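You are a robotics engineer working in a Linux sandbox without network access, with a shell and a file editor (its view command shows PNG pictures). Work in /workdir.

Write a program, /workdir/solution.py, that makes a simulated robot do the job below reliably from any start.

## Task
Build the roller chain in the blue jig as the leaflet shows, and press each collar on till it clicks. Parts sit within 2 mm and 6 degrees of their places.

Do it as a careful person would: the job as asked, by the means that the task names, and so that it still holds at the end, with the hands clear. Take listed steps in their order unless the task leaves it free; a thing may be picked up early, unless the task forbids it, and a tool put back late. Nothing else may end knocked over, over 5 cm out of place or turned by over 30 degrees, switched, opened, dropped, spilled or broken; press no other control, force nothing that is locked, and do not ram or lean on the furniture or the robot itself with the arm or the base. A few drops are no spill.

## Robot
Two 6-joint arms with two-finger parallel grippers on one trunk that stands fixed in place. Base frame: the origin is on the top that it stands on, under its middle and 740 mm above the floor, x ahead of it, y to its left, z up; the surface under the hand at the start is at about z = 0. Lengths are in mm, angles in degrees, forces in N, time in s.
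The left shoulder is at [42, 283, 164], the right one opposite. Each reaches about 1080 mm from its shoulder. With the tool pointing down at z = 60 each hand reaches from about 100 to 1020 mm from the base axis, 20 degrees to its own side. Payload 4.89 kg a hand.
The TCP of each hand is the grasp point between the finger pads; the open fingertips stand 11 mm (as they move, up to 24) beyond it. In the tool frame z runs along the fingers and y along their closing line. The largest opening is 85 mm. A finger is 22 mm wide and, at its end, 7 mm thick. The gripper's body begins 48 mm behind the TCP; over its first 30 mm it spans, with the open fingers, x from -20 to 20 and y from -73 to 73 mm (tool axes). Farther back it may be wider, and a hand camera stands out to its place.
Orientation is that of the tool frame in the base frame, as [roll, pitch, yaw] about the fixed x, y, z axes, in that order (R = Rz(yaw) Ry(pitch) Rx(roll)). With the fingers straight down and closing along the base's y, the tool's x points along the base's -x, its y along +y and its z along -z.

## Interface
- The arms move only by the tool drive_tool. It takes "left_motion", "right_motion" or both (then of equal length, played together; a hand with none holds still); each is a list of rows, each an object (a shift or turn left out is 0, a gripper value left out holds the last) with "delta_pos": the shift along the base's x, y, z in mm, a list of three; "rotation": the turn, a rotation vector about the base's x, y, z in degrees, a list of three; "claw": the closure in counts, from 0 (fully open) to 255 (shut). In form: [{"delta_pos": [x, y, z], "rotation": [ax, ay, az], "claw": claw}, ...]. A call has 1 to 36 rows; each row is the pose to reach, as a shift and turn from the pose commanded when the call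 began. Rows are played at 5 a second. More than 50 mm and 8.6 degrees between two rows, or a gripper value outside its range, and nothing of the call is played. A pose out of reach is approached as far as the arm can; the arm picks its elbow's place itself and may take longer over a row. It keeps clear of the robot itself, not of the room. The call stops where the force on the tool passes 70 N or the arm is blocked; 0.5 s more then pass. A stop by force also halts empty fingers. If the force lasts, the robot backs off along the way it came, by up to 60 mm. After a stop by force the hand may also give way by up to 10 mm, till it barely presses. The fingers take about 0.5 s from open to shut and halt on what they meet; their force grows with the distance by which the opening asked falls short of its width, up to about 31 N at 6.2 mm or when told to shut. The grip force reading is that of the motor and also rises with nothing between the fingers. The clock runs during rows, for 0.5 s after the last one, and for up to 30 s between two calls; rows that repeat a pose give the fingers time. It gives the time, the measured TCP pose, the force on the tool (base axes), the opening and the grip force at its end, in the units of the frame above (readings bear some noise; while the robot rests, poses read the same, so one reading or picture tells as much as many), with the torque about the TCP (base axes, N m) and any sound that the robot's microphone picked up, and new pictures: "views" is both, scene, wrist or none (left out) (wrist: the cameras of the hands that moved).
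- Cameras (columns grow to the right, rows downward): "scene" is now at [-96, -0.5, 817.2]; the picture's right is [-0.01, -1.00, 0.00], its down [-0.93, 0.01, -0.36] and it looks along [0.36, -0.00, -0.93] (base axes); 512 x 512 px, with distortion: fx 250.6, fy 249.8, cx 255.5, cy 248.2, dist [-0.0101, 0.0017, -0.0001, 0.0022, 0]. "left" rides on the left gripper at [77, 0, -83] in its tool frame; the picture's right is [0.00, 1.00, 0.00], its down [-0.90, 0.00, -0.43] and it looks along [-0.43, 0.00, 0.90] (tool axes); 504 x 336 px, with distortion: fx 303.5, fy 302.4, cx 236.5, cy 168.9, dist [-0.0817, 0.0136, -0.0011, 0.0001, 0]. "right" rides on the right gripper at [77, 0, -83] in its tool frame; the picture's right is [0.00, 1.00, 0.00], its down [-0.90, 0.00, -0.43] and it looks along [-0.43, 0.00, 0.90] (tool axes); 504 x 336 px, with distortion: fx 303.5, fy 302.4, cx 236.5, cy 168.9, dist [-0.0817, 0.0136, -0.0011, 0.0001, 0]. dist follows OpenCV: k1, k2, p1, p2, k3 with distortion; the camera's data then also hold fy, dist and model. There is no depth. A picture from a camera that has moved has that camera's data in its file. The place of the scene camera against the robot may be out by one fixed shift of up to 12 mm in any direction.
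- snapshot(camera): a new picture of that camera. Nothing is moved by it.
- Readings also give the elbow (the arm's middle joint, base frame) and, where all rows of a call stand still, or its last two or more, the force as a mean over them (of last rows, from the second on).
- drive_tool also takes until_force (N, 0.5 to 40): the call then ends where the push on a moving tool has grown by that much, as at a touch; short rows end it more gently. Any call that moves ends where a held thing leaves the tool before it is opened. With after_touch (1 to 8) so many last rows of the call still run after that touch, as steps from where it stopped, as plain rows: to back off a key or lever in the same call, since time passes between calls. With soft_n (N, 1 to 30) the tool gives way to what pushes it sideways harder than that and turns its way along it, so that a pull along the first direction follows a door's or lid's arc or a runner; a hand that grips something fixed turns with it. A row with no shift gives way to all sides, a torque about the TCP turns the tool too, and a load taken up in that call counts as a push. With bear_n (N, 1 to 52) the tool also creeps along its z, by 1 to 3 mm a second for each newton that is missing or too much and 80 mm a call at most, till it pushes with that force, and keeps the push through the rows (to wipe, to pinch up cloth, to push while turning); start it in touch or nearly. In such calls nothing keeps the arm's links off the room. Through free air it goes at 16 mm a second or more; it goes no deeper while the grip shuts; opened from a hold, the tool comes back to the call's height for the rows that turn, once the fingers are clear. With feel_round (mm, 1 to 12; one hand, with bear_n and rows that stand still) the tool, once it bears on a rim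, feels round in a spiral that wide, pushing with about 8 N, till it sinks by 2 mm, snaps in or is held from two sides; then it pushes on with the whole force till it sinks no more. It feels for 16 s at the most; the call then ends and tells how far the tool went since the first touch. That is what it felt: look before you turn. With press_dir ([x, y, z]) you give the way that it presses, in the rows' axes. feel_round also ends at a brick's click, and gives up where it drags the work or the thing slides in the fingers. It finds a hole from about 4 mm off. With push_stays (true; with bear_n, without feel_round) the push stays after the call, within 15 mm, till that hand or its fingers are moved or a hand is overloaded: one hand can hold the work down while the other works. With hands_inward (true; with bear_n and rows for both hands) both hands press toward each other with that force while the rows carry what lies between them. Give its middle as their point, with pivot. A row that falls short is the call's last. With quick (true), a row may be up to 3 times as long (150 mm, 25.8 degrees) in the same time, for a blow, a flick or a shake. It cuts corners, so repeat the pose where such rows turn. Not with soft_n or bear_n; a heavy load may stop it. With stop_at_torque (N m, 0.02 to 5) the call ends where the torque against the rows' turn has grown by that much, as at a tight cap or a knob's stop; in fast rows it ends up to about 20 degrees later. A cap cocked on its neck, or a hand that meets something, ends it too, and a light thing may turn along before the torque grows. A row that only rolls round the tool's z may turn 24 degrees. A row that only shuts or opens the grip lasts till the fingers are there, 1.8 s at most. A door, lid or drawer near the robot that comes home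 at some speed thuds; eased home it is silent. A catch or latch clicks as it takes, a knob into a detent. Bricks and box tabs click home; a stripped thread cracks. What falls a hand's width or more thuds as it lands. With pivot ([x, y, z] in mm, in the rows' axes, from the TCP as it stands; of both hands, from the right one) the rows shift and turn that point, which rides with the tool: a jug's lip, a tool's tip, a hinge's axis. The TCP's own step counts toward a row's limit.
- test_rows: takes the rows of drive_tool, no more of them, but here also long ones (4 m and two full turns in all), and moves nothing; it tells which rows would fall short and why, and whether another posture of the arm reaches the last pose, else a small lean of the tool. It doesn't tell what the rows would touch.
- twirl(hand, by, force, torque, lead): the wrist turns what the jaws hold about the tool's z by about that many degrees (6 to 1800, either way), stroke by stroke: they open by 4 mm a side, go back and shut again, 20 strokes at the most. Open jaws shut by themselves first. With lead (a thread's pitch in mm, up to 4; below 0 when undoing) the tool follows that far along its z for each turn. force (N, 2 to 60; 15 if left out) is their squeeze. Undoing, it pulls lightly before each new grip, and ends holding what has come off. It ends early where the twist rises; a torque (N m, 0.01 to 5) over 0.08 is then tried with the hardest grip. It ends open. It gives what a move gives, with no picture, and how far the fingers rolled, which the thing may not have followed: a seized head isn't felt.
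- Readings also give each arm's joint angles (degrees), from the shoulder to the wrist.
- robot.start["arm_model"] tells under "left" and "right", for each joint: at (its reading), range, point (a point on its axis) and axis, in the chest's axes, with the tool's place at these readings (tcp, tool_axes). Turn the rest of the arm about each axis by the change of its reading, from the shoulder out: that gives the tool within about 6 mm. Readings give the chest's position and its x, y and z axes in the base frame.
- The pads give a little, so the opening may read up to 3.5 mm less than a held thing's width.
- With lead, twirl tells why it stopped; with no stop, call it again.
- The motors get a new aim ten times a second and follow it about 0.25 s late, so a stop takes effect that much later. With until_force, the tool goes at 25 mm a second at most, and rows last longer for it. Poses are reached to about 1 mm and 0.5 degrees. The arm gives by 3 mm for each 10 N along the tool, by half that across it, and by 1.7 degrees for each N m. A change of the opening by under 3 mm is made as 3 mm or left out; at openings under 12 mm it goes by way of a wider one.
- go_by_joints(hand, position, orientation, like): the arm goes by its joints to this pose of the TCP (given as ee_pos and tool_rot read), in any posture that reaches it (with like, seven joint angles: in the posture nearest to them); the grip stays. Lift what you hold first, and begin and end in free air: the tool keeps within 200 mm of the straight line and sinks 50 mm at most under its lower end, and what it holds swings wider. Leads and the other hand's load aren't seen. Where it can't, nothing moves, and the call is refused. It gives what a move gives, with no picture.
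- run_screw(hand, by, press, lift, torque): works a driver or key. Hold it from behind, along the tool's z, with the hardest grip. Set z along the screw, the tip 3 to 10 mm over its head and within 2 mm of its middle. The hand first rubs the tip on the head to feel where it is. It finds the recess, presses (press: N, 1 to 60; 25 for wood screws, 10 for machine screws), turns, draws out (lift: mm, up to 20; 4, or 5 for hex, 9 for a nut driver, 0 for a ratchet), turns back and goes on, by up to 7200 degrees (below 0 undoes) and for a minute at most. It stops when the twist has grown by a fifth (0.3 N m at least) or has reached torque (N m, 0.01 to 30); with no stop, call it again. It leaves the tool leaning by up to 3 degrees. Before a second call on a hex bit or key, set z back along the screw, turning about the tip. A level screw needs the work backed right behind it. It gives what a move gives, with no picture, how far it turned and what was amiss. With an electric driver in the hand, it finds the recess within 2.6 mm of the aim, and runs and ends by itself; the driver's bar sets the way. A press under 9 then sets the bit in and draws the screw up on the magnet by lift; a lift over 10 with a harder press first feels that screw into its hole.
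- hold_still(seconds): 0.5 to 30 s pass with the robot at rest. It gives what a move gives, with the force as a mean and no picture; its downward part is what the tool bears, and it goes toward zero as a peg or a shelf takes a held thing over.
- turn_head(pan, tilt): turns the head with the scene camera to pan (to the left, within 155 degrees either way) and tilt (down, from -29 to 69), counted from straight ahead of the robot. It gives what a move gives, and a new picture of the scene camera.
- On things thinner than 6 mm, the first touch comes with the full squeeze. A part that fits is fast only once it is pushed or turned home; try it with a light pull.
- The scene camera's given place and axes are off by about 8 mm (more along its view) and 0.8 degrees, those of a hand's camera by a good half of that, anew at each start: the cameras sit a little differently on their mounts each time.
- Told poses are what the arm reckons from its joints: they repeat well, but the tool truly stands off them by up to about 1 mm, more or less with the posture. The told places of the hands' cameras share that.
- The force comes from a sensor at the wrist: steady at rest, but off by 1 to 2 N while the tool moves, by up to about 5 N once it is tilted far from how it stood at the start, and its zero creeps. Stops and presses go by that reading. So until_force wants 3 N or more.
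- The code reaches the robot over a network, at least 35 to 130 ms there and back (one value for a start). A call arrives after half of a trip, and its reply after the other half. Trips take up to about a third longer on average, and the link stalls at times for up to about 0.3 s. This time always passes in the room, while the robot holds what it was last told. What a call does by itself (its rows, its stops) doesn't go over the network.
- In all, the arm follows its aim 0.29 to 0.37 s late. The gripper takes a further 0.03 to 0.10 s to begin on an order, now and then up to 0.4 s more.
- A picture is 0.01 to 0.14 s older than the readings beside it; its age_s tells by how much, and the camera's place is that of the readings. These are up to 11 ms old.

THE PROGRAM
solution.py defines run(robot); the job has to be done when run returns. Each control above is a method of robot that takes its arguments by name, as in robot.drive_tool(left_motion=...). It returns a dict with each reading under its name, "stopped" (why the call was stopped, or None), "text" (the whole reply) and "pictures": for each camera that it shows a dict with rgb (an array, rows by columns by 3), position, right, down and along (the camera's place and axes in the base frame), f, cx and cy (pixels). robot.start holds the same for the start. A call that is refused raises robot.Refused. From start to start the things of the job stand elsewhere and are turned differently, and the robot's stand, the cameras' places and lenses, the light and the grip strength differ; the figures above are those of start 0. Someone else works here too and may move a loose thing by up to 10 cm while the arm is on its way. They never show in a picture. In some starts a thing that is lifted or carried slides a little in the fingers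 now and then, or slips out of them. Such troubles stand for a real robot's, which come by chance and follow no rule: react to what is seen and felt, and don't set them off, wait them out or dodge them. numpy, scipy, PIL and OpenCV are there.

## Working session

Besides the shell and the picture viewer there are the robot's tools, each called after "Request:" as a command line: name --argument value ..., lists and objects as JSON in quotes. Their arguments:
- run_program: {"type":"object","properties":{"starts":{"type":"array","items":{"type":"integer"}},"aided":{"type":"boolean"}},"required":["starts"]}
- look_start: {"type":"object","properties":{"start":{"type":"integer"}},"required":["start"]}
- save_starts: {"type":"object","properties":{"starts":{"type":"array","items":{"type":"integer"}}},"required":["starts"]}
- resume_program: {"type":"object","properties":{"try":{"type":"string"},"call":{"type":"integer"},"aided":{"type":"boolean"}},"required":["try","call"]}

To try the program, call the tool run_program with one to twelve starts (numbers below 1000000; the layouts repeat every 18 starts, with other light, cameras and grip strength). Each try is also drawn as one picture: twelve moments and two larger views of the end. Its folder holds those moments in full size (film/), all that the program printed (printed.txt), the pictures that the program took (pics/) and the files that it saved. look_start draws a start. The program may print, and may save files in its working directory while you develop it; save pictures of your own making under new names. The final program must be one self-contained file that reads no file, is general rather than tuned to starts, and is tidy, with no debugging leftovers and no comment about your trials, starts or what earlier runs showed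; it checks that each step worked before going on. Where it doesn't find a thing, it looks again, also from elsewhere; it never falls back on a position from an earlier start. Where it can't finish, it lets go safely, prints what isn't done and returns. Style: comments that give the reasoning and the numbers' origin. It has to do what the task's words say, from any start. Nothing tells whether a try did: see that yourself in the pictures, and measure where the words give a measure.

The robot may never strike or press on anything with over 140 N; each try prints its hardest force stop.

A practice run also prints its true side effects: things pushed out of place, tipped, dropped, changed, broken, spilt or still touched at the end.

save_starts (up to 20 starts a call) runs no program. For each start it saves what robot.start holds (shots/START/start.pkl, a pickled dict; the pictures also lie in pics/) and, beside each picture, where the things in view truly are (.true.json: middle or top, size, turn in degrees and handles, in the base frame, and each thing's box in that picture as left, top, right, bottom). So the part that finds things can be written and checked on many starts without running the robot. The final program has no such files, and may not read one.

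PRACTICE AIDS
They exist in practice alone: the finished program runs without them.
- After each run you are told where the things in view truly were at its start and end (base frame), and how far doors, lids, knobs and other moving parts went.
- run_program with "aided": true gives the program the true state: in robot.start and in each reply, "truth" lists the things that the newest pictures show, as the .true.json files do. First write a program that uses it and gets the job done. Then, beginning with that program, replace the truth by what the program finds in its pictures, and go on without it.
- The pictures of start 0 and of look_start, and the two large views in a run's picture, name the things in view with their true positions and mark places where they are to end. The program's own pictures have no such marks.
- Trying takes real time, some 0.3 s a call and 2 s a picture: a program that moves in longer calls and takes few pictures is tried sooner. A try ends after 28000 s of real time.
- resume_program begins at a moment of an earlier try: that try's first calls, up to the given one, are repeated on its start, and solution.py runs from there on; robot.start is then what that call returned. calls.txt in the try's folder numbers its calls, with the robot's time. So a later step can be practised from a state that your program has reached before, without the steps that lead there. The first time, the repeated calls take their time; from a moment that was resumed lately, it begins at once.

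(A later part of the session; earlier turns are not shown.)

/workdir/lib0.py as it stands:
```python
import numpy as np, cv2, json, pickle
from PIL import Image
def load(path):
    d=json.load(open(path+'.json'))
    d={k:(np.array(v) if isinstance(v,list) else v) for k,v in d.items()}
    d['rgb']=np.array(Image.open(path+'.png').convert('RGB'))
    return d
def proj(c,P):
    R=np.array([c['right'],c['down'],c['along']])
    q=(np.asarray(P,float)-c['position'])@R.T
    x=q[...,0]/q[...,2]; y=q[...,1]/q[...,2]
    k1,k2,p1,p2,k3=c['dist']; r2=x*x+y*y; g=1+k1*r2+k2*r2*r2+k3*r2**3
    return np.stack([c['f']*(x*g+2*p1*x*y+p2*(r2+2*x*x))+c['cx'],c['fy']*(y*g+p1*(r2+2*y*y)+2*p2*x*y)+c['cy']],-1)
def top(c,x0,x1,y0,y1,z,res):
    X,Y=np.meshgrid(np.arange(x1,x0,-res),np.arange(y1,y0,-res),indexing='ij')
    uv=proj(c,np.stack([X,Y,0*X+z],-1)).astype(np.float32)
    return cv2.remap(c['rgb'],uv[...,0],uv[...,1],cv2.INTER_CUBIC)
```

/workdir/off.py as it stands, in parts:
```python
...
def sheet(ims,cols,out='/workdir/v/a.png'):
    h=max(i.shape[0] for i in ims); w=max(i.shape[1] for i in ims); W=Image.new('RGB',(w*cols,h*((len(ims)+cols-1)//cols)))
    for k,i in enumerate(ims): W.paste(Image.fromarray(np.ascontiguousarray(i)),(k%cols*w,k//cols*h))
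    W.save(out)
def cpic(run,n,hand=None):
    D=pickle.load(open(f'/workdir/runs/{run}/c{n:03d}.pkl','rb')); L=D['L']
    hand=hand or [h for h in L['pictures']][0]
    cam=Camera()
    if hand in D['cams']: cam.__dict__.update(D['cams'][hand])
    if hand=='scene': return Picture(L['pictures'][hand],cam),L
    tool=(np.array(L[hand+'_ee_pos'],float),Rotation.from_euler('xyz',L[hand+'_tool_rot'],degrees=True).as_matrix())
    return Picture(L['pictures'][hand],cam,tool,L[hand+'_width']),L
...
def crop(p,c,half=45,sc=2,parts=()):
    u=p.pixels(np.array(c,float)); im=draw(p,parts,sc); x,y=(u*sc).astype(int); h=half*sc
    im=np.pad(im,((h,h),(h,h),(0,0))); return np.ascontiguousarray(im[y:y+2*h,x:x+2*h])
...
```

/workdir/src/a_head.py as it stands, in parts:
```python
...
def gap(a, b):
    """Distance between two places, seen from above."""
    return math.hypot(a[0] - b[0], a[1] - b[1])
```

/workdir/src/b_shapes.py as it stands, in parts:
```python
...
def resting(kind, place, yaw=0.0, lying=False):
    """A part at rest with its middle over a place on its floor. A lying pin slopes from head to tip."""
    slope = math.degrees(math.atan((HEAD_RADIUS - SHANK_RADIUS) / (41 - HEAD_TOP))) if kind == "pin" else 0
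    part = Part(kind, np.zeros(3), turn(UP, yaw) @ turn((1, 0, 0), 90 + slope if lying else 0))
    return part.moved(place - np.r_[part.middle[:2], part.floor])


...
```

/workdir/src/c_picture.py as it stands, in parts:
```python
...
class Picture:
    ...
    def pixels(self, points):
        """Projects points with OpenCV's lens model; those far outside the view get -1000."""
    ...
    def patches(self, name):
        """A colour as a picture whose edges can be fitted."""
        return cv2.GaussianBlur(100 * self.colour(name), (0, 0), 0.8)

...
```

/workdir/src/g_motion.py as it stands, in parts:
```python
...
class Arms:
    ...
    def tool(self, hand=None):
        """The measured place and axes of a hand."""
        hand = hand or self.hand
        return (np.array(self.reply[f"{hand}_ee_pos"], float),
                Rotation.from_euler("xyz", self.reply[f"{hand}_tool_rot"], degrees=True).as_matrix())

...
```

```bash
cd /workdir && cat src/z_dev.py off.py ed.py; ls runs; tail -50 solution.py | head -3
```

```text
# ======== development wrapper ========
import pickle, traceback, time as _time
np.set_printoptions(precision=1, suppress=True, linewidth=200)
LOG = []
def log(*a):
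    LOG.append(' '.join(str(x) for x in a))
def _f(x):
    if isinstance(x, Part): return f"{x.kind}{x.middle.round(1).tolist()} y{bearing(x.axes[:,0]):.0f} l{x.lean:.0f} s{x.score:.2f}"
    if isinstance(x, Grasp): return f"G({x.hand} {x.pose.round(1).tolist()} o{x.opening} c{x.cost:.0f} {'E' if x.exact else 'rough'})"
    if isinstance(x, np.ndarray): return str(x.round(1).tolist())
    if isinstance(x, Picture): return 'pic'
    if isinstance(x, (tuple, list)): return '(' + ', '.join(_f(y) for y in x) + ')'
    if isinstance(x, float): return f'{x:.2f}'
    return str(x)
CALLS = [0]; JOB = []
def dump():
    import copy
    j = copy.copy(JOB[0]); j.robot = None; j.arms = copy.copy(j.arms); j.arms.robot = None
    if j.bench is None: return
    j.bench = j.arms.bench = copy.copy(j.bench); j.bench.overviews = []
    def plain(o):
        if type(o).__module__ == __name__ or type(o).__name__ in ('Job', 'Arms', 'Bench', 'Leaflet', 'Part', 'Camera', 'Grasp'):
            return ('__obj__', type(o).__name__, plain(o.__dict__))
        if isinstance(o, dict): return {k: plain(v) for k, v in o.items() if k != 'pictures'}
        if type(o) in (list, tuple): return type(o)(plain(v) for v in o)
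        return o
    import gzip
    with gzip.open(f's{CALLS[0]:03d}.pkl.gz', 'wb', 1) as f: pickle.dump(plain(j), f)
def _held(): return _f(JOB[0].held) + ' ' + _f(JOB[0].grasp)
def _wrap(owner, name, args=True):
    fn = getattr(owner, name) if isinstance(owner, type) else owner[name]
    def w(*a, **k):
        b = a[1:] if isinstance(owner, type) else a
        try: r = fn(*a, **k)
        except Exception as e:
            log(f"#{CALLS[0]} {name}", _f(b) if args else '', 'RAISED', repr(e)); dump(); raise
        log(f"#{CALLS[0]} {name}", _f(b) if args else '', '->', _held() if name == 'take' else _f(r)); return r
    setattr(owner, name, w) if isinstance(owner, type) else owner.__setitem__(name, w)
for _n in ('look_at', 'take', 'set_aside', 'has_slid', 'insert', 'sits', 'press', 'choose'): _wrap(Job, _n)
for _n in ('measure', 'calibrate'): _wrap(globals(), _n, False)
class Spy:
    def __init__(s, r): s.r, s.start, s.Refused, s.rec = r, r.start, r.Refused, []
    def __getattr__(s, n):
        def f(**k):
            L = getattr(s.r, n)(**k); CALLS[0] += 1
            h = 'left' if 'left_motion' in k else 'right'
            extra = [l[:130] for l in L['text'].split('\n') if l.startswith('heard') or 'out of reach' in l or (l.startswith('stopped') and 'as much as was asked' not in l)]
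            if n == 'drive_tool':
                log(f"   #{CALLS[0]} t{L['time']:.0f} {h[0]} n{len(k[h+'_motion'])}", L[h + '_ee_pos'], f"y{wrap(L[h+'_tool_rot'][2]-180):.0f} w{L[h+'_width']}", 'F' + str(L[h + '_wrist_force']) if 'until_force' in k else '', 'TOUCH' if L['stopped'] else '', 'PIC' if L.get('pictures') else '', *extra)
            if L.get('pictures'):
                pickle.dump({'L': L, 'cams': {h: c.__dict__ for h, c in JOB[0].arms.cameras.items()}}, open(f'c{CALLS[0]:03d}.pkl', 'wb'))
            return L
        return f
_init = Job.__init__
def _init2(self, robot): JOB.append(self); _init(self, robot)
Job.__init__ = _init2
_print = print
def print(*a): log('PRINT', *a); _print(f'#{CALLS[0]}', *a)
_run = run
def run(robot):
    try: _run(Spy(robot))
    except Exception: log(traceback.format_exc()); _print(traceback.format_exc()[-600:])
    finally:
        open('log.txt', 'w').write('\n'.join(LOG))
        j = JOB[0]; _print('time', j.arms.reply['time'], 'calls', CALLS[0])
        pickle.dump({'jigs': j.jigs, 'cams': {h: c.__dict__ for h, c in j.arms.cameras.items()}}, open('cal.pkl', 'wb'))
import glob,json,pickle,numpy as np,cv2,sys,time
from PIL import Image, ImageDraw
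import lib0,data
from scipy.optimize import least_squares
src=''.join(open(f).read() for f in sorted(glob.glob('/workdir/src/[a-z]_*.py')) if not f.endswith('z_dev.py'))
exec(compile(src,'sol','exec'),globals())
np.set_printoptions(precision=2,suppress=True,linewidth=160)
def tool_of(d):
    A=np.array([d['right'],d['down'],d['along']]); R=A.T@CAMERA_AXES
    return d['position']-R@CAMERA_PLACE,R
def pic(path,cam,opening=85.):
    d=lib0.load(path[:-4] if path.endswith('.png') else path); return Picture(d,cam,None if 'scene' in path else tool_of(d),opening)
def draw(p,parts,sc=2,col=None):
    im=cv2.resize(p.data['rgb'],None,fx=sc,fy=sc,interpolation=cv2.INTER_CUBIC)
    for q in parts:
        O=placed(seen_outline(p,q),q.origin,q.axes) if hasattr(q,'kind') else q
        U=(p.pixels(O[:,0])+.5)*sc-.5
        for u in U:
            if 0<=u[0]<im.shape[1]-1 and 0<=u[1]<im.shape[0]-1: im[int(round(u[1])),int(round(u[0]))]=col or (255,0,0)
        if hasattr(q,'kind'): cv2.putText(im,f'{q.kind[:3]} {q.score:.2f}',(int(U[:,0].max()),int(U[:,1].mean())),0,.4,(255,255,0))
    return im
def sheet(ims,cols,out='/workdir/v/a.png'):
    h=max(i.shape[0] for i in ims); w=max(i.shape[1] for i in ims); W=Image.new('RGB',(w*cols,h*((len(ims)+cols-1)//cols)))
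    for k,i in enumerate(ims): W.paste(Image.fromarray(np.ascontiguousarray(i)),(k%cols*w,k//cols*h))
    W.save(out)
def cpic(run,n,hand=None):
    D=pickle.load(open(f'/workdir/runs/{run}/c{n:03d}.pkl','rb')); L=D['L']
    hand=hand or [h for h in L['pictures']][0]
    cam=Camera()
    if hand in D['cams']: cam.__dict__.update(D['cams'][hand])
    if hand=='scene': return Picture(L['pictures'][hand],cam),L
    tool=(np.array(L[hand+'_ee_pos'],float),Rotation.from_euler('xyz',L[hand+'_tool_rot'],degrees=True).as_matrix())
    return Picture(L['pictures'][hand],cam,tool,L[hand+'_width']),L
def lab(im,t):
    im=np.ascontiguousarray(im); cv2.putText(im,str(t),(4,14),0,.5,(255,255,0)); return im
def state(run,n):
    import gzip
    def un(o):
        if type(o) is tuple and len(o)==3 and isinstance(o[0],str) and o[0]=='__obj__':
            x=object.__new__(globals()[o[1]]); x.__dict__.update(un(o[2])); return x
        if isinstance(o,dict): return {k:un(v) for k,v in o.items()}
        if type(o) in (list,tuple): return type(o)(un(v) for v in o)
        return o
    j=un(pickle.load(gzip.open(f'/workdir/runs/{run}/s{n:03d}.pkl.gz'))); j.arms.bench=j.bench; return j
NAMES={'chain pin':'pin','outer plate':'plate','roller link':'link','collar':'collar'}
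def crop(p,c,half=45,sc=2,parts=()):
    u=p.pixels(np.array(c,float)); im=draw(p,parts,sc); x,y=(u*sc).astype(int); h=half*sc
    im=np.pad(im,((h,h),(h,h),(0,0))); return np.ascontiguousarray(im[y:y+2*h,x:x+2*h])
def odd(runs,kind=None):
    for run in runs:
        for f in sorted(glob.glob(f'/workdir/runs/{run}/c[0-9]*.pkl')):
            n=int(f[-7:-4])
            if n<20: continue
            p,L=cpic(run,n)
            if p.tool is None: continue
            for t in L.get('truth',[]):
                if t['name'] in NAMES and 20<t['tilt']<160 and t['centre'][2]<50 and kind in(None,NAMES[t['name']]) and p.shows(np.array([t['centre']],float),15)[0]: yield run,n,p,t
def sub(f,old,new):
    f='/workdir/src/'+f; s=open(f).read(); assert s.count(old)==1,(f,old,s.count(old)); open(f,'w').write(s.replace(old,new))
def cut(f,a,b,new):
    f='/workdir/src/'+f; s=open(f).read(); assert s.count(a)==1,(f,a,s.count(a)); i=s.index(a); j=s.index(b,i) if b else len(s); open(f,'w').write(s[:i]+new+s[j:])
002_start0
003_start0
004_start0
005_start0
006_start19
006_start20
006_start21
006_start23
006_start24
006_start25
006_start26
006_start27
006_start29
006_start31
006_start32
006_start35
007_start0
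008_start0
008_start3
009_start3
010_start0
010_start11
010_start17
010_start7
            pose = make_pose((spot[0], spot[1], 200), arms.pose[3] + dy)
            if arms.room(arms.hand, pose) > 15: break
        arms.travel(pose, opening=85, look=True); job.note(arms.picture)
```

Request:
run_program --starts '[0,7,11,17]' --aided true

```text
start 0: the program ran to its end; ended at 447 s after 159 calls; force stops 0; side effects: none; picture: runs/011_start0/film.png
truly, at the start (base frame, mm): outer plate middle [273.0, -297.0, 18.0], turned -77.0 degrees; chain pin middle [357.0, -19.0, 22.0], turned -155.0 degrees; outer plate middle [316.0, -287.0, 18.0], turned -77.0 degrees; chain pin middle [429.0, 165.0, 22.0], turned 30.0 degrees; outer plate middle [359.0, -277.0, 18.0], turned -77.0 degrees; chain pin middle [338.0, -141.0, 22.0], turned 100.0 degrees; outer plate middle [402.0, -267.0, 18.0], turned -77.0 degrees; roller link middle [162.0, -185.0, 10.0], turned -51.0 degrees; roller link middle [182.0, -3.0, 10.0], turned -48.0 degrees; roller link middle [51.0, -227.0, 10.0], turned -54.0 degrees; collar middle [402.0, -65.0, 5.0], turned -98.0 degrees; collar middle [440.0, 259.0, 5.0], turned 131.0 degrees; leaflet middle [571.0, -7.0, 133.0], turned -95.0 degrees; white pin board middle [315.0, 205.0, 9.0], turned -90.0 degrees; sanding pad middle [375.0, 385.0, 13.0]; plate rest middle [338.0, -282.0, 8.0], turned -77.0 degrees
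truly, at the end (base frame, mm): 

 lay: pin [400.0, 13.0, 6.0] 95; pin[399.9, 13.2, 5.5] y2 l95 s0.91; Slipped('the part slipped out of the fingers')

 lay: Trouble('stopped in row 6 (right hand): the arm was blocked (forearm on something outside); the commanded pose is now the measured one')

 lay: collar [404.0, -140.0, 8.0] 90; collar[403.7, -139.9, 8.5] y0 l0 s1.00; Trouble("the collar couldn't be measured")

 rest: plate [307.0, -247.0, 11.0] 15; plate[306.5, -246.2, 11.9] y-78 l13 s1.00; plate [373.0, -397.0, 2.0] 0; 
 jig: plate [185.0, -18.0, 2.0] 180; plate[185.0, -18.5, 2.2] y179 l0 s0.99; ValueError('min() iterable argument is empty')

 jig: ValueError('min() iterable argument is empty')

 jig: ValueError('min() iterable argument is empty')

 throw: ValueError('min() iterable argument is empty')

 rest2: ValueError('min() iterable argument is empty')
time 447.0 calls 159

start 7: the program ran to its end; ended at 384 s after 135 calls; force stops 0; side effects: none; picture: runs/011_start7/film.png
truly, at the start (base frame, mm): chain pin middle [303.0, 261.0, 22.0], turned 12.0 degrees; outer plate middle [350.0, -298.0, 18.0], turned -72.0 degrees; outer plate middle [392.0, -285.0, 18.0], turned -72.0 degrees; chain pin middle [370.0, -83.0, 22.0], turned 165.0 degrees; outer plate middle [434.0, -271.0, 18.0], turned -72.0 degrees; chain pin middle [191.0, 268.0, 22.0], turned 35.0 degrees; outer plate middle [475.0, -257.0, 18.0], turned -72.0 degrees; roller link middle [100.0, 49.0, 10.0], turned -7.0 degrees; roller link middle [361.0, 89.0, 10.0], turned -170.0 degrees; roller link middle [164.0, -32.0, 10.0], turned -41.0 degrees; collar middle [358.0, 192.0, 17.0], turned 38.0 degrees; collar middle [421.0, 255.0, 5.0], turned -148.0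 degrees; leaflet middle [568.0, 37.0, 133.0], turned -90.0 degrees; leaflet middle [629.0, 520.0, 133.0], turned -90.0 degrees; sanding pad middle [375.0, 385.0, 13.0]; case lid middle [375.0, 505.0, 17.0], turned -90.0 degrees
truly, at the end (base frame, mm): chain pin middle [301.0, 245.0, 34.0], turned 8.0 degrees; outer plate middle [343.0, -273.0, 15.0], turned -73.0 degrees; chain pin middle [275.0, -77.0, 20.0], turned 173.0 degrees; outer plate middle [192.0, -13.0, 4.0], turned 175.0 degrees; chain pin middle [419.0, -39.0, 6.0], turned 151.0 degrees; outer plate middle [434.0, -271.0, 18.0], turned -72.0 degrees; chain pin middle [191.0, 268.0, 22.0], turned 35.0 degrees; outer plate middle [475.0, -257.0, 18.0], turned -72.0 degrees; roller link middle [214.0, -16.0, 41.0], turned 0.0 degrees; roller link middle [356.0, 1.0, 12.0], turned -170.0 degrees; roller link middle [164.0, -32.0, 10.0], turned -41.0 degrees; collar middle [358.0, 192.0, 17.0], turned 38.0 degrees; collar middle [421.0, 255.0, 5.0], turned -148.0 degrees; collar middle [326.0, -83.0, 5.0], turned -161.0 degrees; collar middle [192.0, -137.0, 5.0], turned -146.0 degrees; plate rest middle [413.0, -278.0, 8.0], turned -72.0 degrees

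 lay: pin [416.0, -49.0, 6.0] 95; pin[416.8, -49.3, 5.5] y-27 l95 s0.82; Slipped('the part slipped out of the fingers')

 lay: link [356.0, 1.0, 12.0] 90; link[163.9, -31.6, 10.1] y138 l0 s0.93; 
 lay: Trouble('there is no room to look at the collar')

 rest: plate [378.0, -245.0, 11.0] 15; plate[377.4, -244.9, 14.6] y-73 l10 s1.00; plate [389.0, -140.0, 2.0] 0; 
 jig: plate [192.0, -13.0, 4.0] 175; plate[192.4, -13.0, 2.2] y175 l0 s0.85; Trouble("the plate isn't where it was")

 jig: link [214.0, -16.0, 41.0] 82; link[163.8, -31.7, 10.2] y138 l0 s0.98; 
 jig: pin [275.0, -77.0, 20.0] 95; pin[279.5, -79.4, 5.5] y-0 l95 s0.96; Trouble('there is no room to take the pin')

 throw: pin [301.0, 245.0, 34.0] 0; pin[300.7, 243.6, 22.2] y-0 l0 s0.88; Trouble("the pin isn't where it was")

 rest2: plate [343.0, -273.0, 15.0] 17; plate[342.2, -273.1, 16.9] y107 l12 s1.00; Trouble('there is no room to take the plate')
time 384.1 calls 135

start 11: the program ran to its end; ended at 506 s after 180 calls; force stops 0; side effects: none; picture: runs/011_start11/film.png
truly, at the start (base frame, mm): chain pin middle [317.0, -145.0, 22.0], turned -41.0 degrees; outer plate middle [244.0, -561.0, 18.0], turned -71.0 degrees; chain pin middle [93.0, -43.0, 22.0], turned 105.0 degrees; outer plate middle [286.0, -546.0, 18.0], turned -71.0 degrees; chain pin middle [154.0, -18.0, 22.0], turned 12.0 degrees; outer plate middle [327.0, -532.0, 18.0], turned -71.0 degrees; chain pin middle [498.0, 12.0, 22.0], turned 93.0 degrees; outer plate middle [369.0, -517.0, 18.0], turned -71.0 degrees; roller link middle [365.0, -224.0, 10.0], turned -161.0 degrees; roller link middle [44.0, -132.0, 10.0], turned -142.0 degrees; roller link middle [170.0, -356.0, 10.0], turned -90.0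 degrees; collar middle [233.0, -353.0, 8.0], turned 88.0 degrees; collar middle [263.0, -155.0, 19.0], turned 116.0 degrees; collar middle [174.0, -211.0, 5.0], turned 110.0 degrees; leaflet middle [556.0, -291.0, 133.0], turned -86.0 degrees; white pin board middle [315.0, 5.0, 9.0], turned -90.0 degrees
truly, at the end (base frame, mm): chain pin middle [317.0, -145.0, 22.0], turned -41.0 degrees; outer plate middle [244.0, -561.0, 18.0], turned -71.0 degrees; chain pin middle [93.0, -43.0, 22.0], turned 105.0 degrees; outer plate middle [286.0, -546.0, 18.0], turned -71.0 degrees; chain pin middle [180.0, -13.0, 22.0], turned 51.0 degrees; outer plate middle [315.0, -488.0, 11.0], turned -69.0 degrees; chain pin middle [356.0, -396.0, 22.0], turned 78.0 degrees; roller link middle [371.0, -314.0, 12.0], turned -161.0 degrees; roller link middle [373.0, -220.0, 10.0], turned -161.0 degrees; roller link middle [170.0, -356.0, 10.0], turned -90.0 degrees; collar middle [233.0, -353.0, 8.0], turned 88.0 degrees; collar middle [263.0, -155.0, 19.0], turned 116.0 degrees; collar middle [181.0, -188.0, 5.0], turned -176.0 degrees; collar middle [240.0, -265.0, 19.0], turned -177.0 degrees; plate rest middle [307.0, -539.0, 8.0], turned -71.0 degrees; leaflet middle [556.0, -291.0, 133.0], turned -86.0 degrees

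 lay: pin [187.0, -76.0, 6.0] 95; pin[187.8, -75.4, 5.5] y90 l95 s0.77; pin [180.0, -13.0, 22.0] 0; 
 lay: link [371.0, -314.0, 12.0] 90; link[170.9, -356.0, 10.1] y-90 l0 s0.86; 
 lay: collar [116.0, -188.0, 9.0] 90; collar[116.0, -187.7, 8.5] y0 l0 s1.00; collar [181.0, -188.0, 5.0] 0; 
 rest: plate [312.0, -490.0, 11.0] 14; plate[312.2, -488.5, 15.9] y-71 l7 s0.98; Trouble('the fingers closed to 18 mm, not 24')

 jig: plate [187.0, -220.0, 2.0] 180; plate[187.2, -219.9, 2.2] y-0 l0 s0.95; Trouble('the fingers closed to 0 mm, not 24')

 jig: link [211.0, -209.0, 20.0] 171; link[211.1, -207.9, 19.6] y-161 l9 s0.99; link [373.0, -220.0, 10.0] 180; 
 jig: pin [275.0, -239.0, 36.0] 0; pin[275.1, -239.0, 36.2] y-0 l0 s1.00; pin [356.0, -300.0, 22.0] 0; 
 throw: pin [347.0, -293.0, 22.0] 0; pin[347.2, -292.9, 22.2] y-0 l0 s1.00; pin [356.0, -396.0, 22.0] 0; 
 rest2: Trouble('the fingers closed to 18 mm, not 24')
time 506.0 calls 180

start 17: the program ran to its end; ended at 455 s after 159 calls; force stops 0; side effects: none; picture: runs/011_start17/film.png
truly, at the start (base frame, mm): chain pin middle [423.0, 179.0, 22.0], turned -98.0 degrees; outer plate middle [217.0, -297.0, 18.0], turned -70.0 degrees; outer plate middle [259.0, -282.0, 18.0], turned -70.0 degrees; outer plate middle [300.0, -267.0, 18.0], turned -70.0 degrees; chain pin middle [393.0, -39.0, 22.0], turned 8.0 degrees; outer plate middle [341.0, -251.0, 18.0], turned -70.0 degrees; roller link middle [99.0, 172.0, 10.0], turned 58.0 degrees; roller link middle [358.0, -129.0, 10.0], turned -59.0 degrees; roller link middle [407.0, -406.0, 10.0], turned -18.0 degrees; leaflet middle [553.0, -63.0, 133.0], turned -94.0 degrees; white pin board middle [315.0, 205.0, 9.0], turned -90.0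 degrees; sanding pad middle [375.0, 385.0, 13.0]; leaflet middle [629.0, 520.0, 133.0], turned -90.0 degrees; plate rest middle [279.0, -274.0, 8.0], turned -70.0 degrees; dish middle [268.0, 390.0, 8.0], turned -90.0 degrees
truly, at the end (base frame, mm): chain pin middle [405.0, 99.0, 22.0], turned 90.0 degrees; outer plate middle [217.0, -297.0, 18.0], turned -70.0 degrees; chain pin middle [176.0, 151.0, 22.0], turned 109.0 degrees; outer plate middle [249.0, -258.0, 15.0], turned -70.0 degrees; chain pin middle [268.0, -4.0, 20.0], turned 13.0 degrees; outer plate middle [229.0, -65.0, 9.0], turned -90.0 degrees; chain pin middle [372.0, 20.0, 22.0], turned 10.0 degrees; outer plate middle [341.0, -251.0, 18.0], turned -70.0 degrees; roller link middle [99.0, 172.0, 10.0], turned 58.0 degrees; roller link middle [222.0, -31.0, 20.0], turned -30.0 degrees; collar middle [304.0, -5.0, 8.0], turned 87.0 degrees; collar middle [298.0, 239.0, 17.0], turned 113.0 degrees; collar middle [133.0, 52.0, 9.0], turned 60.0 degrees; collar middle [243.0, 219.0, 17.0], turned -104.0 degrees; plate rest middle [279.0, -274.0, 8.0], turned -70.0 degrees; leaflet middle [553.0, -63.0, 133.0], turned -94.0 degrees

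 lay: pin [461.0, 227.0, 6.0] 95; pin[459.9, 226.7, 5.5] y-80 l95 s0.78; pin [405.0, 99.0, 22.0] 0; 
 lay: link [294.0, -427.0, 12.0] 90; link[357.1, -129.9, 10.1] y-59 l0 s0.97; 
 lay: collar [133.0, 52.0, 9.0] 90; collar[132.1, 51.6, 8.5] y0 l0 s1.00; Trouble("the collar couldn't be measured")

 rest: plate [284.0, -224.0, 19.0] 2; plate[282.5, -224.6, 18.6] y109 l5 s0.97; plate [147.0, -188.0, 2.0] 0; 
 jig: plate [228.0, -64.0, 12.0] 90; plate[340.7, -251.5, 18.1] y-70 l0 s0.95; 
 jig: link [222.0, -31.0, 20.0] 93; link[98.5, 171.5, 10.2] y-122 l0 s1.00; 
 jig: pin [268.0, -4.0, 20.0] 95; pin[272.3, -1.4, 5.5] y-174 l95 s0.98; Trouble("the pin isn't where it was")

 throw: pin [383.0, -39.0, 22.0] 0; pin[382.8, -39.4, 22.2] y-0 l0 s1.00; pin [372.0, 20.0, 22.0] 0; 
 rest2: plate [249.0, -258.0, 15.0] 17; plate[249.2, -257.5, 16.5] y110 l15 s1.00; Trouble('there is no room to take the plate')
time 455.3 calls 159
```

```bash
cd /workdir && grep -v '^   #' runs/011_start0/log.txt | cut -c1-230 | sed -n 1,70p
```

```text
#10 calibrate  -> (([265.0, -39.9, 0.0], [[0.0, -1.0, 0.0], [1.0, 0.0, 0.0], [0.0, 0.0, 1.0]]), 0.96)
#19 calibrate  -> (([264.7, -39.5, 0.0], [[-0.0, -1.0, 0.0], [1.0, -0.0, 0.0], [0.0, 0.0, 1.0]]), 0.97)
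#28 look_at (pin[356.9, -18.9, 22.1] y0 l0 s0.95, G(right [356.9, -18.9, 48.3, 270.0, 0.0] o24.0 c0 E), 190) -> (pic, pin[356.6, -18.8, 22.1] y0 l0 s1.00)
#29 look_at (pin[356.6, -18.8, 22.1] y0 l0 s1.00, G(right [356.6, -18.8, 48.3, 270.0, 0.0] o24.0 c0 E), 90.00) -> (pic, pin[356.4, -19.0, 22.2] y0 l0 s1.00)
#29 measure  -> pin[356.5, -19.0, 22.2] y0 l0 s1.00
#32 take (pin[356.9, -18.9, 22.1] y0 l0 s0.95, None) -> pin[-0.6, 0.0, 25.5] y90 l180 s1.00 G(right [356.5, -19.0, 48.3, 270.0, 0.0] o24.0 c0 E)
#36 set_aside () -> None
TRUTH {'name': 'chain pin', 'centre': [400.0, 13.0, 6.0], 'size': [14.0, 14.0, 44.0], 'yaw': 171.0, 'tilt': 95, 'foot_top_z': [-5.0, 16.0]}
#38 look_at (pin[399.9, 13.2, 5.5] y2 l95 s0.91, G(right [400.5, -4.7, 24.8, -88.0, 50.0] o19.0 c3 rough), 190) -> (pic, pin[399.6, 12.9, 5.5] y2 l95 s0.85)
#39 look_at (pin[399.6, 12.9, 5.5] y2 l95 s0.85, G(right [400.3, -5.0, 24.8, -87.8, 50.0] o19.0 c3 rough), 90.00) -> (pic, pin[399.9, 12.7, 5.5] y2 l95 s0.82)
#39 measure  -> pin[399.8, 12.7, 5.5] y2 l95 s0.82
#42 take (pin[399.9, 13.2, 5.5] y2 l95 s0.91, None) -> pin[-3.8, 0.0, 26.2] y90 l136 s0.82 G(right [400.5, -5.1, 24.8, -87.9, 50.0] o19.0 c3 rough)
#43 set_aside () RAISED Slipped('the part slipped out of the fingers')
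Traceback (most recent call last):
  File "solution.py", line 1741, in _run
    job.take(part, None); job.set_aside()
                          ~~~~~~~~~~~~~^^
  File "solution.py", line 1654, in w
    try: r = fn(*a, **k)
             ~~^^^^^^^^^
  File "solution.py", line 1478, in set_aside
    arms.travel(at_height(pose, pose[2] + 14), self.carrying_height)
    ~~~~~~~~~~~^^^^^^^^^^^^^^^^^^^^^^^^^^^^^^^^^^^^^^^^^^^^^^^^^^^^^
  File "solution.py", line 1076, in travel
    self.go(*self.route(goal, lowest), step=35.0 if self.holding else 45.0, **options)
    ~~~~~~~^^^^^^^^^^^^^^^^^^^^^^^^^^^^^^^^^^^^^^^^^^^^^^^^^^^^^^^^^^^^^^^^^^^^^^^^^^^
  File "solution.py", line 1040, in go
    return self.play(poses[:-1], **options)
           ~~~~~~~~~^^^^^^^^^^^^^^^^^^^^^^^
  File "solution.py", line 1027, in play
    raise Slipped("the part slipped out of the fingers")
<run_path>.Slipped: the part slipped out of the fingers

#45 look_at (link[181.6, -2.4, 10.1] y132 l0 s0.98, G(right [176.9, -6.7, 19.2, 42.3, -35.0] o85 c4 rough), 190) -> (pic, link[181.4, -2.5, 10.2] y-48 l0 s1.00)
#46 look_at (link[181.4, -2.5, 10.2] y-48 l0 s1.00, G(right [176.7, -6.8, 19.2, 42.3, -35.0] o85 c0 rough), 90.00) -> (pic, link[181.6, -2.5, 10.2] y-48 l0 s0.98)
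#46 measure  -> link[181.5, -2.5, 10.2] y-48 l0 s0.99
#49 take (link[181.6, -2.4, 10.1] y132 l0 s0.98, None) -> link[0.3, 0.0, 11.0] y-90 l145 s0.99 G(right [176.8, -6.8, 19.2, 42.3, -35.0] o85 c0 rough)
#54 set_aside () -> None
Traceback (most recent call last):
  File "solution.py", line 1735, in _run
    t = peek(kind, spot)
  File "solution.py", line 1700, in peek
    arms.travel(pose, opening=85, look=True); job.note(arms.picture)
    ~~~~~~~~~~~^^^^^^^^^^^^^^^^^^^^^^^^^^^^^
  File "solution.py", line 1076, in travel
    self.go(*self.route(goal, lowest), step=35.0 if self.holding else 45.0, **options)
    ~~~~~~~^^^^^^^^^^^^^^^^^^^^^^^^^^^^^^^^^^^^^^^^^^^^^^^^^^^^^^^^^^^^^^^^^^^^^^^^^^^
  File "solution.py", line 1040, in go
    return self.play(poses[:-1], **options)
           ~~~~~~~~~^^^^^^^^^^^^^^^^^^^^^^^
  File "solution.py", line 1031, in play
    raise Trouble(stopped or "a pose was out of reach")
<run_path>.Trouble: stopped in row 6 (right hand): the arm was blocked (forearm on something outside); the commanded pose is now the measured one

#58 look_at (collar[397.0, -64.0, 8.5] y0 l0 s1.00, G(right [399.7, -59.3, 26.7, 240.0, -35.0] o27 c0 rough), 190) -> (pic, collar[402.8, -64.3, 8.5] y0 l0 s1.00)
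#59 look_at (collar[402.8, -64.3, 8.5] y0 l0 s1.00, G(right [402.8, -58.8, 26.7, 270.0, -35.0] o27 c1 rough), 90.00) -> (pic, collar[401.6, -63.0, 8.5] y0 l0 s1.00)
#59 measure  -> collar[401.9, -65.1, 4.5] y0 l0 s0.99
#62 take (collar[397.0, -64.0, 8.5] y0 l0 s1.00, None) -> collar[6.1, 0.0, 23.2] y90 l145 s0.99 G(right [401.9, -56.8, 26.7, 270.0, -35.0] o27 c0 rough)
#67 set_aside () -> None
TRUTH {'name': 'collar', 'centre': [404.0, -140.0, 8.0], 'size': [17.0, 17.0, 9.0], 'yaw': 20.0, 'tilt': 90, 'foot_top_z': [-2.0, 19.0]}
#69 look_at (collar[403.7, -139.9, 8.5] y0 l0 s1.00, G(right [403.7, -139.9, 30.1, 105.0, 0.0] o27.0 c0 rough), 190) -> (pic, collar[404.0, -139.6, 8.5] y0 l0 s1.00)
#70 look_at (collar[404.0, -139.6, 8.5] y0 l0 s1.00, G(right [404.0, -139.6, 30.1, 105.0, 0.0] o27.0 c0 rough), 90.00) -> (pic, collar[403.5, -139.5, 8.5] y0 l0 s1.00)
#70 measure  -> collar[402.6, -137.5, 4.5] y0 l0 s0.49
#70 take (collar[403.7, -139.9, 8.5] y0 l0 s1.00, None) RAISED Trouble("the collar couldn't be measured")
Traceback (most recent call last):
  File "solution.py", line 1741, in _run
    job.take(part, None); job.set_aside()
    ~~~~~~~~^^^^^^^^^^^^
  File "solution.py", line 1654, in w
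    try: r = fn(*a, **k)
```

```bash
cd /workdir && grep -E '^   #(4[0-4]|5[0-7]) ' runs/011_start0/log.txt | cut -c1-220; ls runs/011_start0 | tr '\n' ' '; grep -E '^   #(4[0-9]|3[5-9]) ' runs/011_start7/log.txt | cut -c1-200;  grep -v '^   #' runs/011_start7/log.txt | grep -v '^  ' | cut -c1-230 | sed -n 3,14p
```

```text
   #40 t148 r n11 [401.0, -4.3, 83.6] y-88 w18.8   
   #41 t152 r n14 [400.4, -4.9, 25.1] y-88 w18.8 F[0.8, -0.5, 1.5]  
   #42 t153 r n4 [400.3, -5.0, 25.1] y-88 w8.0   
   #43 t155 r n20 [396.7, 2.2, 115.2] y-88 w0.0  TOUCH  stopped in row 6 (right hand): the held thing left the tool; the commanded pose is now the measured one
   #44 t156 r n3 [396.6, 2.3, 115.6] y-88 w0.0   
   #50 t178 r n20 [137.6, -70.6, 64.6] y43 w73.5   
   #51 t179 r n3 [137.5, -70.5, 33.7] y43 w73.5   
   #52 t181 r n11 [137.5, -70.6, 21.5] y43 w73.5 F[-1.9, -0.4, -1.5] TOUCH 
   #53 t183 r n4 [137.5, -70.6, 21.5] y43 w84.7   
   #54 t184 r n4 [137.5, -70.4, 90.5] y42 w85.1   
   #55 t189 r n20 [173.5, -41.0, 90.4] y-101 w85.1   
   #56 t191 r n7 [154.7, -45.0, 140.7] y-108 w85.1  TOUCH PIC stopped in row 6 (right hand): the arm was blocked (forearm on something outside); the commanded pose is now the measured one
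   #57 t193 r n3 [154.8, -45.1, 140.7] y-108 w85.1   
c003.pkl c005.pkl c006.pkl c007.pkl c008.pkl c010.pkl c014.pkl c015.pkl c016.pkl c017.pkl c019.pkl c020.pkl c022.pkl c023.pkl c025.pkl c026.pkl c027.pkl c028.pkl c029.pkl c037.pkl c038.pkl c039.pkl c045.pkl c046.pkl c056.pkl c058.pkl c059.pkl c068.pkl c069.pkl c070.pkl c072.pkl c073.pkl c081.pkl c082.pkl c083.pkl c093.pkl c094.pkl c095.pkl c103.pkl c104.pkl c105.pkl c113.pkl c120.pkl c121.pkl c128.pkl c130.pkl c131.pkl c138.pkl c140.pkl c141.pkl c148.pkl c150.pkl c151.pkl c158.pkl cal.pkl calls.txt film film.png log.txt pics printed.txt s043.pkl.gz s070.pkl.gz solution.py    #35 t130 r n3 [417.1, -49.4, 190.3] y-117 w18.7   PIC
   #36 t133 r n5 [416.5, -49.1, 89.8] y-117 w18.7   PIC
   #37 t138 r n11 [408.1, -65.1, 83.9] y-117 w18.7   
   #38 t141 r n14 [408.2, -65.3, 24.6] y-117 w18.7 F[1.1, -0.7, 2.2]  
   #39 t143 r n4 [408.2, -65.3, 24.6] y-117 w7.9   
   #40 t144 r n20 [408.7, -69.9, 115.0] y-114 w0.0  TOUCH  heard: thud stopped in row 6 (right hand): the held thing left the tool; the commanded pose is now the measured one
   #41 t146 r n3 [408.3, -69.4, 114.7] y-114 w0.0   
   #42 t148 r n9 [360.7, 89.8, 190.3] y-80 w85.1   PIC
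   #43 t152 r n5 [360.9, 88.9, 89.9] y-80 w85.1   PIC
   #44 t156 r n9 [359.8, 95.6, 54.5] y-80 w85.1   
   #45 t158 r n10 [359.8, 95.5, 19.2] y-80 w85.1 F[1.5, 1.3, 1.1]  
   #46 t160 r n4 [359.8, 95.7, 19.6] y-80 w73.6   
   #47 t166 r n20 [357.1, -3.7, 34.1] y-80 w73.6   
   #48 t168 r n11 [357.4, -3.6, 22.7] y-80 w73.6 F[-0.6, -0.6, 0.8] TOUCH 
   #49 t170 r n4 [357.4, -3.8, 23.6] y-80 w85.1   
#25 look_at (pin[370.4, -83.3, 22.1] y0 l0 s1.00, G(right [370.4, -83.3, 48.3, 225.0, 0.0] o24.0 c0 E), 190) -> (pic, pin[369.8, -83.1, 22.1] y0 l0 s1.00)
#26 look_at (pin[369.8, -83.1, 22.1] y0 l0 s1.00, G(right [369.8, -83.1, 48.3, 225.0, 0.0] o24.0 c0 E), 90.00) -> (pic, pin[369.7, -83.2, 22.2] y-0 l0 s1.00)
#26 measure  -> pin[369.7, -83.2, 22.2] y-0 l0 s1.00
#29 take (pin[370.4, -83.3, 22.1] y0 l0 s1.00, None) -> pin[-0.3, 0.0, 26.3] y45 l180 s1.00 G(right [369.7, -83.2, 48.3, 225.0, 0.0] o24.0 c0 E)
#33 set_aside () -> None
TRUTH {'name': 'chain pin', 'centre': [416.0, -49.0, 6.0], 'size': [14.0, 14.0, 44.0], 'yaw': 151.0, 'tilt': 95, 'foot_top_z': [-6.0, 17.0]}
#35 look_at (pin[416.8, -49.3, 5.5] y-27 l95 s0.82, G(right [408.6, -65.2, 24.8, -117.3, 50.0] o19.0 c3 rough), 190) -> (pic, pin[416.6, -49.5, 5.5] y-27 l95 s0.82)
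#36 look_at (pin[416.6, -49.5, 5.5] y-27 l95 s0.82, G(right [408.4, -65.4, 24.8, -117.2, 50.0] o19.0 c3 rough), 90.00) -> (pic, pin[416.4, -49.4, 5.5] y-27 l95 s0.80)
#36 measure  -> pin[416.4, -49.4, 5.5] y-27 l95 s0.80
#39 take (pin[416.8, -49.3, 5.5] y-27 l95 s0.82, None) -> pin[-3.1, 0.0, 26.0] y90 l135 s0.80 G(right [408.4, -65.4, 24.8, -116.7, 50.0] o19.0 c3 rough)
#40 set_aside () RAISED Slipped('the part slipped out of the fingers')
Traceback (most recent call last):
```

```bash
cd /workdir && grep -h -E 'RAISED|#[0-9]+ take' runs/008_start0/log.txt runs/008_start3/log.txt | cut -c1-110 | head -40; for s in 11 17; do grep -v '^   #' runs/011_start$s/log.txt | grep -v '^  ' | grep -i collar | cut -c1-200; done
```

```text
#20 choose (pin[-75.0, 0.0, 32.3] y0 l0 s1.00) RAISED Trouble('there is no free way')
#21 choose (pin[-75.0, 0.0, 32.3] y0 l0 s1.00) RAISED Trouble('there is no free way')
#24 choose (pin[-75.0, 0.0, 32.3] y0 l0 s1.00) RAISED Trouble('there is no free way')
#32 take (pin[337.8, -141.1, 22.2] y-0 l0 s1.00, pin[-75.0, 0.0, 32.3] y0 l0 s1.00) -> (pin[-0.1, 0.0, 26.3] y
#42 take (pin[356.7, -18.8, 22.1] y0 l0 s1.00, pin[-25.0, 0.0, 32.3] y0 l0 s1.00) -> (pin[-0.4, 0.0, 26.3] y60
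#52 take (pin[428.6, 164.7, 22.1] y0 l0 s1.00, pin[25.0, 0.0, 32.3] y0 l0 s1.00) -> (pin[-0.4, 0.0, 26.0] y60 
#62 take (pin[55.6, 124.9, 22.1] y0 l0 s1.00, pin[75.0, 0.0, 32.3] y0 l0 s1.00) -> (pin[-0.0, 0.0, 26.4] y90 l
#72 take (plate[315.8, -286.8, 18.2] y-77 l0 s0.99, plate[-50.0, 0.0, 16.2] y0 l0 s1.00) -> (plate[-0.3, 0.0, 
#82 take (plate[359.0, -277.2, 18.2] y103 l0 s0.98, plate[50.0, 0.0, 16.2] y0 l0 s1.00) -> (plate[0.2, 0.0, 22
#92 take (link[181.9, -2.6, 10.1] y-48 l0 s0.95, link[-100.0, 0.0, 28.4] y0 l0 s1.00) -> (link[0.3, 0.0, 16.7]
#93 insert (link[0.3, 0.0, 16.7] y-180 l180 s0.92, link[-100.0, 0.0, 28.4] y0 l0 s1.00, 31) RAISED Slipped('th
#100 take (link[187.5, 3.2, 10.1] y-60 l0 s0.99, link[-100.0, 0.0, 28.4] y0 l0 s1.00) -> (link[-0.2, 0.0, 16.6
#114 take (link[161.4, -184.5, 10.1] y-51 l0 s1.00, link[0.0, 0.0, 28.4] y0 l0 s1.00) -> (link[-0.7, 0.0, 16.0
#124 take (link[51.3, -227.2, 10.1] y126 l0 s0.98, link[100.0, 0.0, 28.4] y0 l0 s1.00) -> (link[-0.2, 0.0, 16.
#134 take (plate[401.7, -267.3, 18.2] y103 l0 s0.98, plate[-50.0, 0.0, 40.4] y0 l0 s1.00) -> (plate[0.4, 0.0, 
#144 take (plate[273.7, -297.1, 18.1] y-77 l0 s0.95, plate[50.0, 0.0, 40.4] y0 l0 s1.00) -> (plate[-0.1, 0.0, 
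#155 take (collar[234.8, 143.6, 8.5] y0 l0 s1.00, collar[-75.0, 0.0, 46.9] y0 l0 s1.00) -> (collar[0.3, 0.0, 2
#168 take (collar[397.9, -66.6, 8.5] y0 l0 s1.00, collar[-25.0, 0.0, 46.9] y0 l0 s1.00) -> (collar[-0.1, 0.0, 
#182 take (collar[179.1, 166.7, 8.5] y0 l0 s1.00, collar[25.0, 0.0, 46.9] y0 l0 s1.00) RAISED Trouble('the fin
#184 look_at (collar[177.0, 165.3, 4.5] y0 l0 s0.99, G(left [177.0, 165.3, 26.1, 300.0, 0.0] o27.0 c1 E), 190)
#184 take (collar[177.0, 165.3, 4.5] y0 l0 s0.99, collar[25.0, 0.0, 46.9] y0 l0 s1.00) RAISED Trouble("the col
#190 take (collar[437.5, 261.3, 8.5] y0 l0 s1.00, collar[25.0, 0.0, 46.9] y0 l0 s1.00) -> (collar[0.4, 0.0, 21
#206 take (collar[182.8, 220.7, 8.5] y0 l0 s1.00, collar[75.0, 0.0, 46.9] y0 l0 s1.00) -> (collar[0.2, 0.0, 22
#28 take (pin[325.3, -172.2, 22.2] y-0 l0 s1.00, pin[-75.0, 0.0, 32.3] y0 l0 s1.00) -> (pin[0.1, 0.0, 26.6] y4
#38 take (pin[386.7, -198.4, 22.2] y0 l0 s1.00, pin[-25.0, 0.0, 32.3] y0 l0 s1.00) -> (pin[0.3, 0.0, 26.1] y30
#48 take (pin[154.7, -29.8, 22.2] y-0 l0 s1.00, pin[25.0, 0.0, 32.3] y0 l0 s1.00) -> (pin[0.1, 0.0, 26.5] y75 
#57 take (pin[490.3, 51.8, 22.2] y-0 l0 s1.00, pin[75.0, 0.0, 32.3] y0 l0 s1.00) RAISED Trouble('the fingers m
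#62 take (pin[490.5, 51.6, 22.1] y0 l0 s0.97, pin[75.0, 0.0, 32.3] y0 l0 s1.00) RAISED Trouble('the fingers me
#68 take (pin[490.2, 51.5, 22.1] y0 l0 s0.99, pin[75.0, 0.0, 32.3] y0 l0 s1.00) -> (pin[-5.2, 0.0, 26.5] y75 l
#78 take (plate[345.9, -379.7, 18.2] y90 l0 s0.93, plate[-50.0, 0.0, 16.2] y0 l0 s1.00) -> (plate[-0.0, 0.0, 2
#92 take (plate[301.9, -379.6, 18.2] y90 l0 s0.97, plate[50.0, 0.0, 16.2] y0 l0 s1.00) -> (plate[0.3, 0.0, 22.
#93 insert (plate[0.3, 0.0, 22.9] y-0 l180 s0.98, plate[50.0, 0.0, 16.2] y0 l0 s1.00, 31) RAISED Slipped('the 
#100 take (plate[304.6, -381.4, 18.2] y88 l0 s0.99, plate[50.0, 0.0, 16.2] y0 l0 s1.00) -> (plate[-0.5, 0.0, 2
#101 insert (plate[-0.5, 0.0, 23.5] y-180 l180 s0.98, plate[50.0, 0.0, 16.2] y0 l0 s1.00, 31) RAISED Slipped('
#108 take (plate[320.0, -389.3, 18.2] y79 l0 s0.99, plate[50.0, 0.0, 16.2] y0 l0 s1.00) -> (plate[0.1, 0.0, 22
#118 take (link[362.2, -4.7, 10.2] y-1 l0 s0.99, link[-100.0, 0.0, 28.4] y0 l0 s1.00) -> (link[0.2, 0.0, 15.9]
#128 take (link[176.8, -251.6, 10.2] y45 l0 s0.96, link[0.0, 0.0, 28.4] y0 l0 s1.00) -> (link[0.3, 0.0, 16.3] 
#138 take (link[383.1, -94.3, 10.2] y127 l0 s0.88, link[100.0, 0.0, 28.4] y0 l0 s1.00) -> (link[0.1, 0.0, 16.3
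#148 take (plate[258.5, -379.2, 18.2] y90 l0 s0.90, plate[-50.0, 0.0, 40.4] y0 l0 s1.00) -> (plate[-0.0, 0.0, 
#158 take (plate[214.4, -379.3, 18.2] y-90 l0 s0.93, plate[50.0, 0.0, 40.4] y0 l0 s1.00) -> (plate[-25.2, 0.0,
#57 look_at (collar[178.2, -214.2, 8.5] y0 l0 s1.00, G(right [175.5, -209.5, 26.7, 300.0, -35.0] o27 c6 rough), 190) -> (pic, collar[174.1, -210.0, 8.5] y0 l0 s1.00)
#58 look_at (collar[174.1, -210.0, 8.5] y0 l0 s1.00, G(right [171.4, -205.3, 26.7, 300.0, -35.0] o27 c0 rough), 90.00) -> (pic, collar[173.6, -209.0, 8.5] y0 l0 s1.00)
#58 measure  -> collar[174.6, -211.0, 4.5] y-0 l0 s0.94
#61 take (collar[178.2, -214.2, 8.5] y0 l0 s1.00, None) -> collar[5.9, 0.0, 22.2] y115 l145 s0.94 G(right [170.5, -203.9, 26.7, 300.0, -35.0] o27 c0 rough)
TRUTH {'name': 'collar', 'centre': [116.0, -188.0, 9.0], 'size': [17.0, 17.0, 9.0], 'yaw': 90.0, 'tilt': 90, 'foot_top_z': [-2.0, 19.0]}
#71 look_at (collar[116.0, -187.7, 8.5] y0 l0 s1.00, G(left [116.0, -187.7, 30.1, 0.0, 0.0] o27.0 c25 rough), 190) -> (pic, collar[116.0, -187.5, 8.5] y0 l0 s1.00)
#72 look_at (collar[116.0, -187.5, 8.5] y0 l0 s1.00, G(left [116.0, -187.5, 30.1, 0.0, 0.0] o27.0 c0 rough), 90.00) -> (pic, collar[115.4, -187.5, 8.5] y0 l0 s1.00)
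#72 measure  -> collar[116.4, -187.9, 8.4] y89 l90 s0.64
#75 take (collar[116.0, -187.7, 8.5] y0 l0 s1.00, None) -> collar[-4.8, 0.0, 19.7] y90 l140 s0.64 G(left [128.1, -188.0, 24.8, -0.5, 50.0] o28.0 c0 rough)
TRUTH {'name': 'collar', 'centre': [181.0, -188.0, 5.0], 'size': [17.0, 17.0, 9.0], 'yaw': -176.0, 'tilt': 0, 'foot_top_z': [0.0, 9.0]}
#60 look_at (collar[157.9, -1.8, 8.5] y0 l0 s1.00, G(right [157.9, 3.7, 26.7, 270.0, -35.0] o27 c1 rough), 190) -> (pic, collar[154.0, -4.9, 8.5] y0 l0 s1.00)
#61 look_at (collar[154.0, -4.9, 8.5] y0 l0 s1.00, G(right [154.0, 0.6, 26.7, 270.0, -35.0] o27 c0 rough), 90.00) -> (pic, collar[153.8, -4.6, 8.5] y0 l0 s1.00)
#61 measure  -> collar[153.7, -6.7, 4.5] y0 l0 s0.98
#64 take (collar[157.9, -1.8, 8.5] y0 l0 s1.00, None) -> collar[6.1, 0.0, 23.4] y90 l145 s0.98 G(right [153.7, 1.5, 26.7, 270.0, -35.0] o27 c0 rough)
TRUTH {'name': 'collar', 'centre': [133.0, 52.0, 9.0], 'size': [17.0, 17.0, 9.0], 'yaw': 60.0, 'tilt': 90, 'foot_top_z': [-2.0, 19.0]}
#71 look_at (collar[132.1, 51.6, 8.5] y0 l0 s1.00, G(right [132.1, 51.6, 30.1, 330.0, 0.0] o27.0 c0 rough), 190) -> (pic, collar[132.2, 51.5, 8.5] y0 l0 s1.00)
#72 look_at (collar[132.2, 51.5, 8.5] y0 l0 s1.00, G(right [132.2, 51.5, 30.1, 330.0, 0.0] o27.0 c0 rough), 90.00) -> (pic, collar[131.8, 51.5, 8.5] y0 l0 s1.00)
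#72 measure  -> collar[132.2, 51.1, 8.4] y58 l90 s0.51
#72 take (collar[132.1, 51.6, 8.5] y0 l0 s1.00, None) RAISED Trouble("the collar couldn't be measured")
<run_path>.Trouble: the collar couldn't be measured
```

```bash
cd /workdir && cat > t14.py <<'EOF'
from off import *
cases=[('011_start0',69,70),('011_start11',71,72),('011_start17',71,72)]
ims=[]
for run,a,b in cases:
    for n in (a,b):
        p,L=cpic(run,n)
        t=[t for t in L['truth'] if t['name']=='collar' and t['tilt']==90]
        t=min(t,key=lambda t:gap(t['centre'],p.tool[0]))
        q=resting('collar',np.r_[t['centre'][:2],0.],t['yaw'],True)
        h=22 if n==a else 33
        sc=6 if n==a else 4
        ims.append(crop(p,t['centre'],h,sc))
        u=p.pixels(np.array(t['centre'],float)).astype(int)
        m=p.patches('brass')[u[1]-h:u[1]+h,u[0]-h:u[0]+h]
        ims.append(np.dstack([cv2.resize((m*2.5).astype(np.uint8),None,fx=sc,fy=sc)]*3))
sheet(ims,4)
EOF
python3 t14.py
```

```text
(no output)
```

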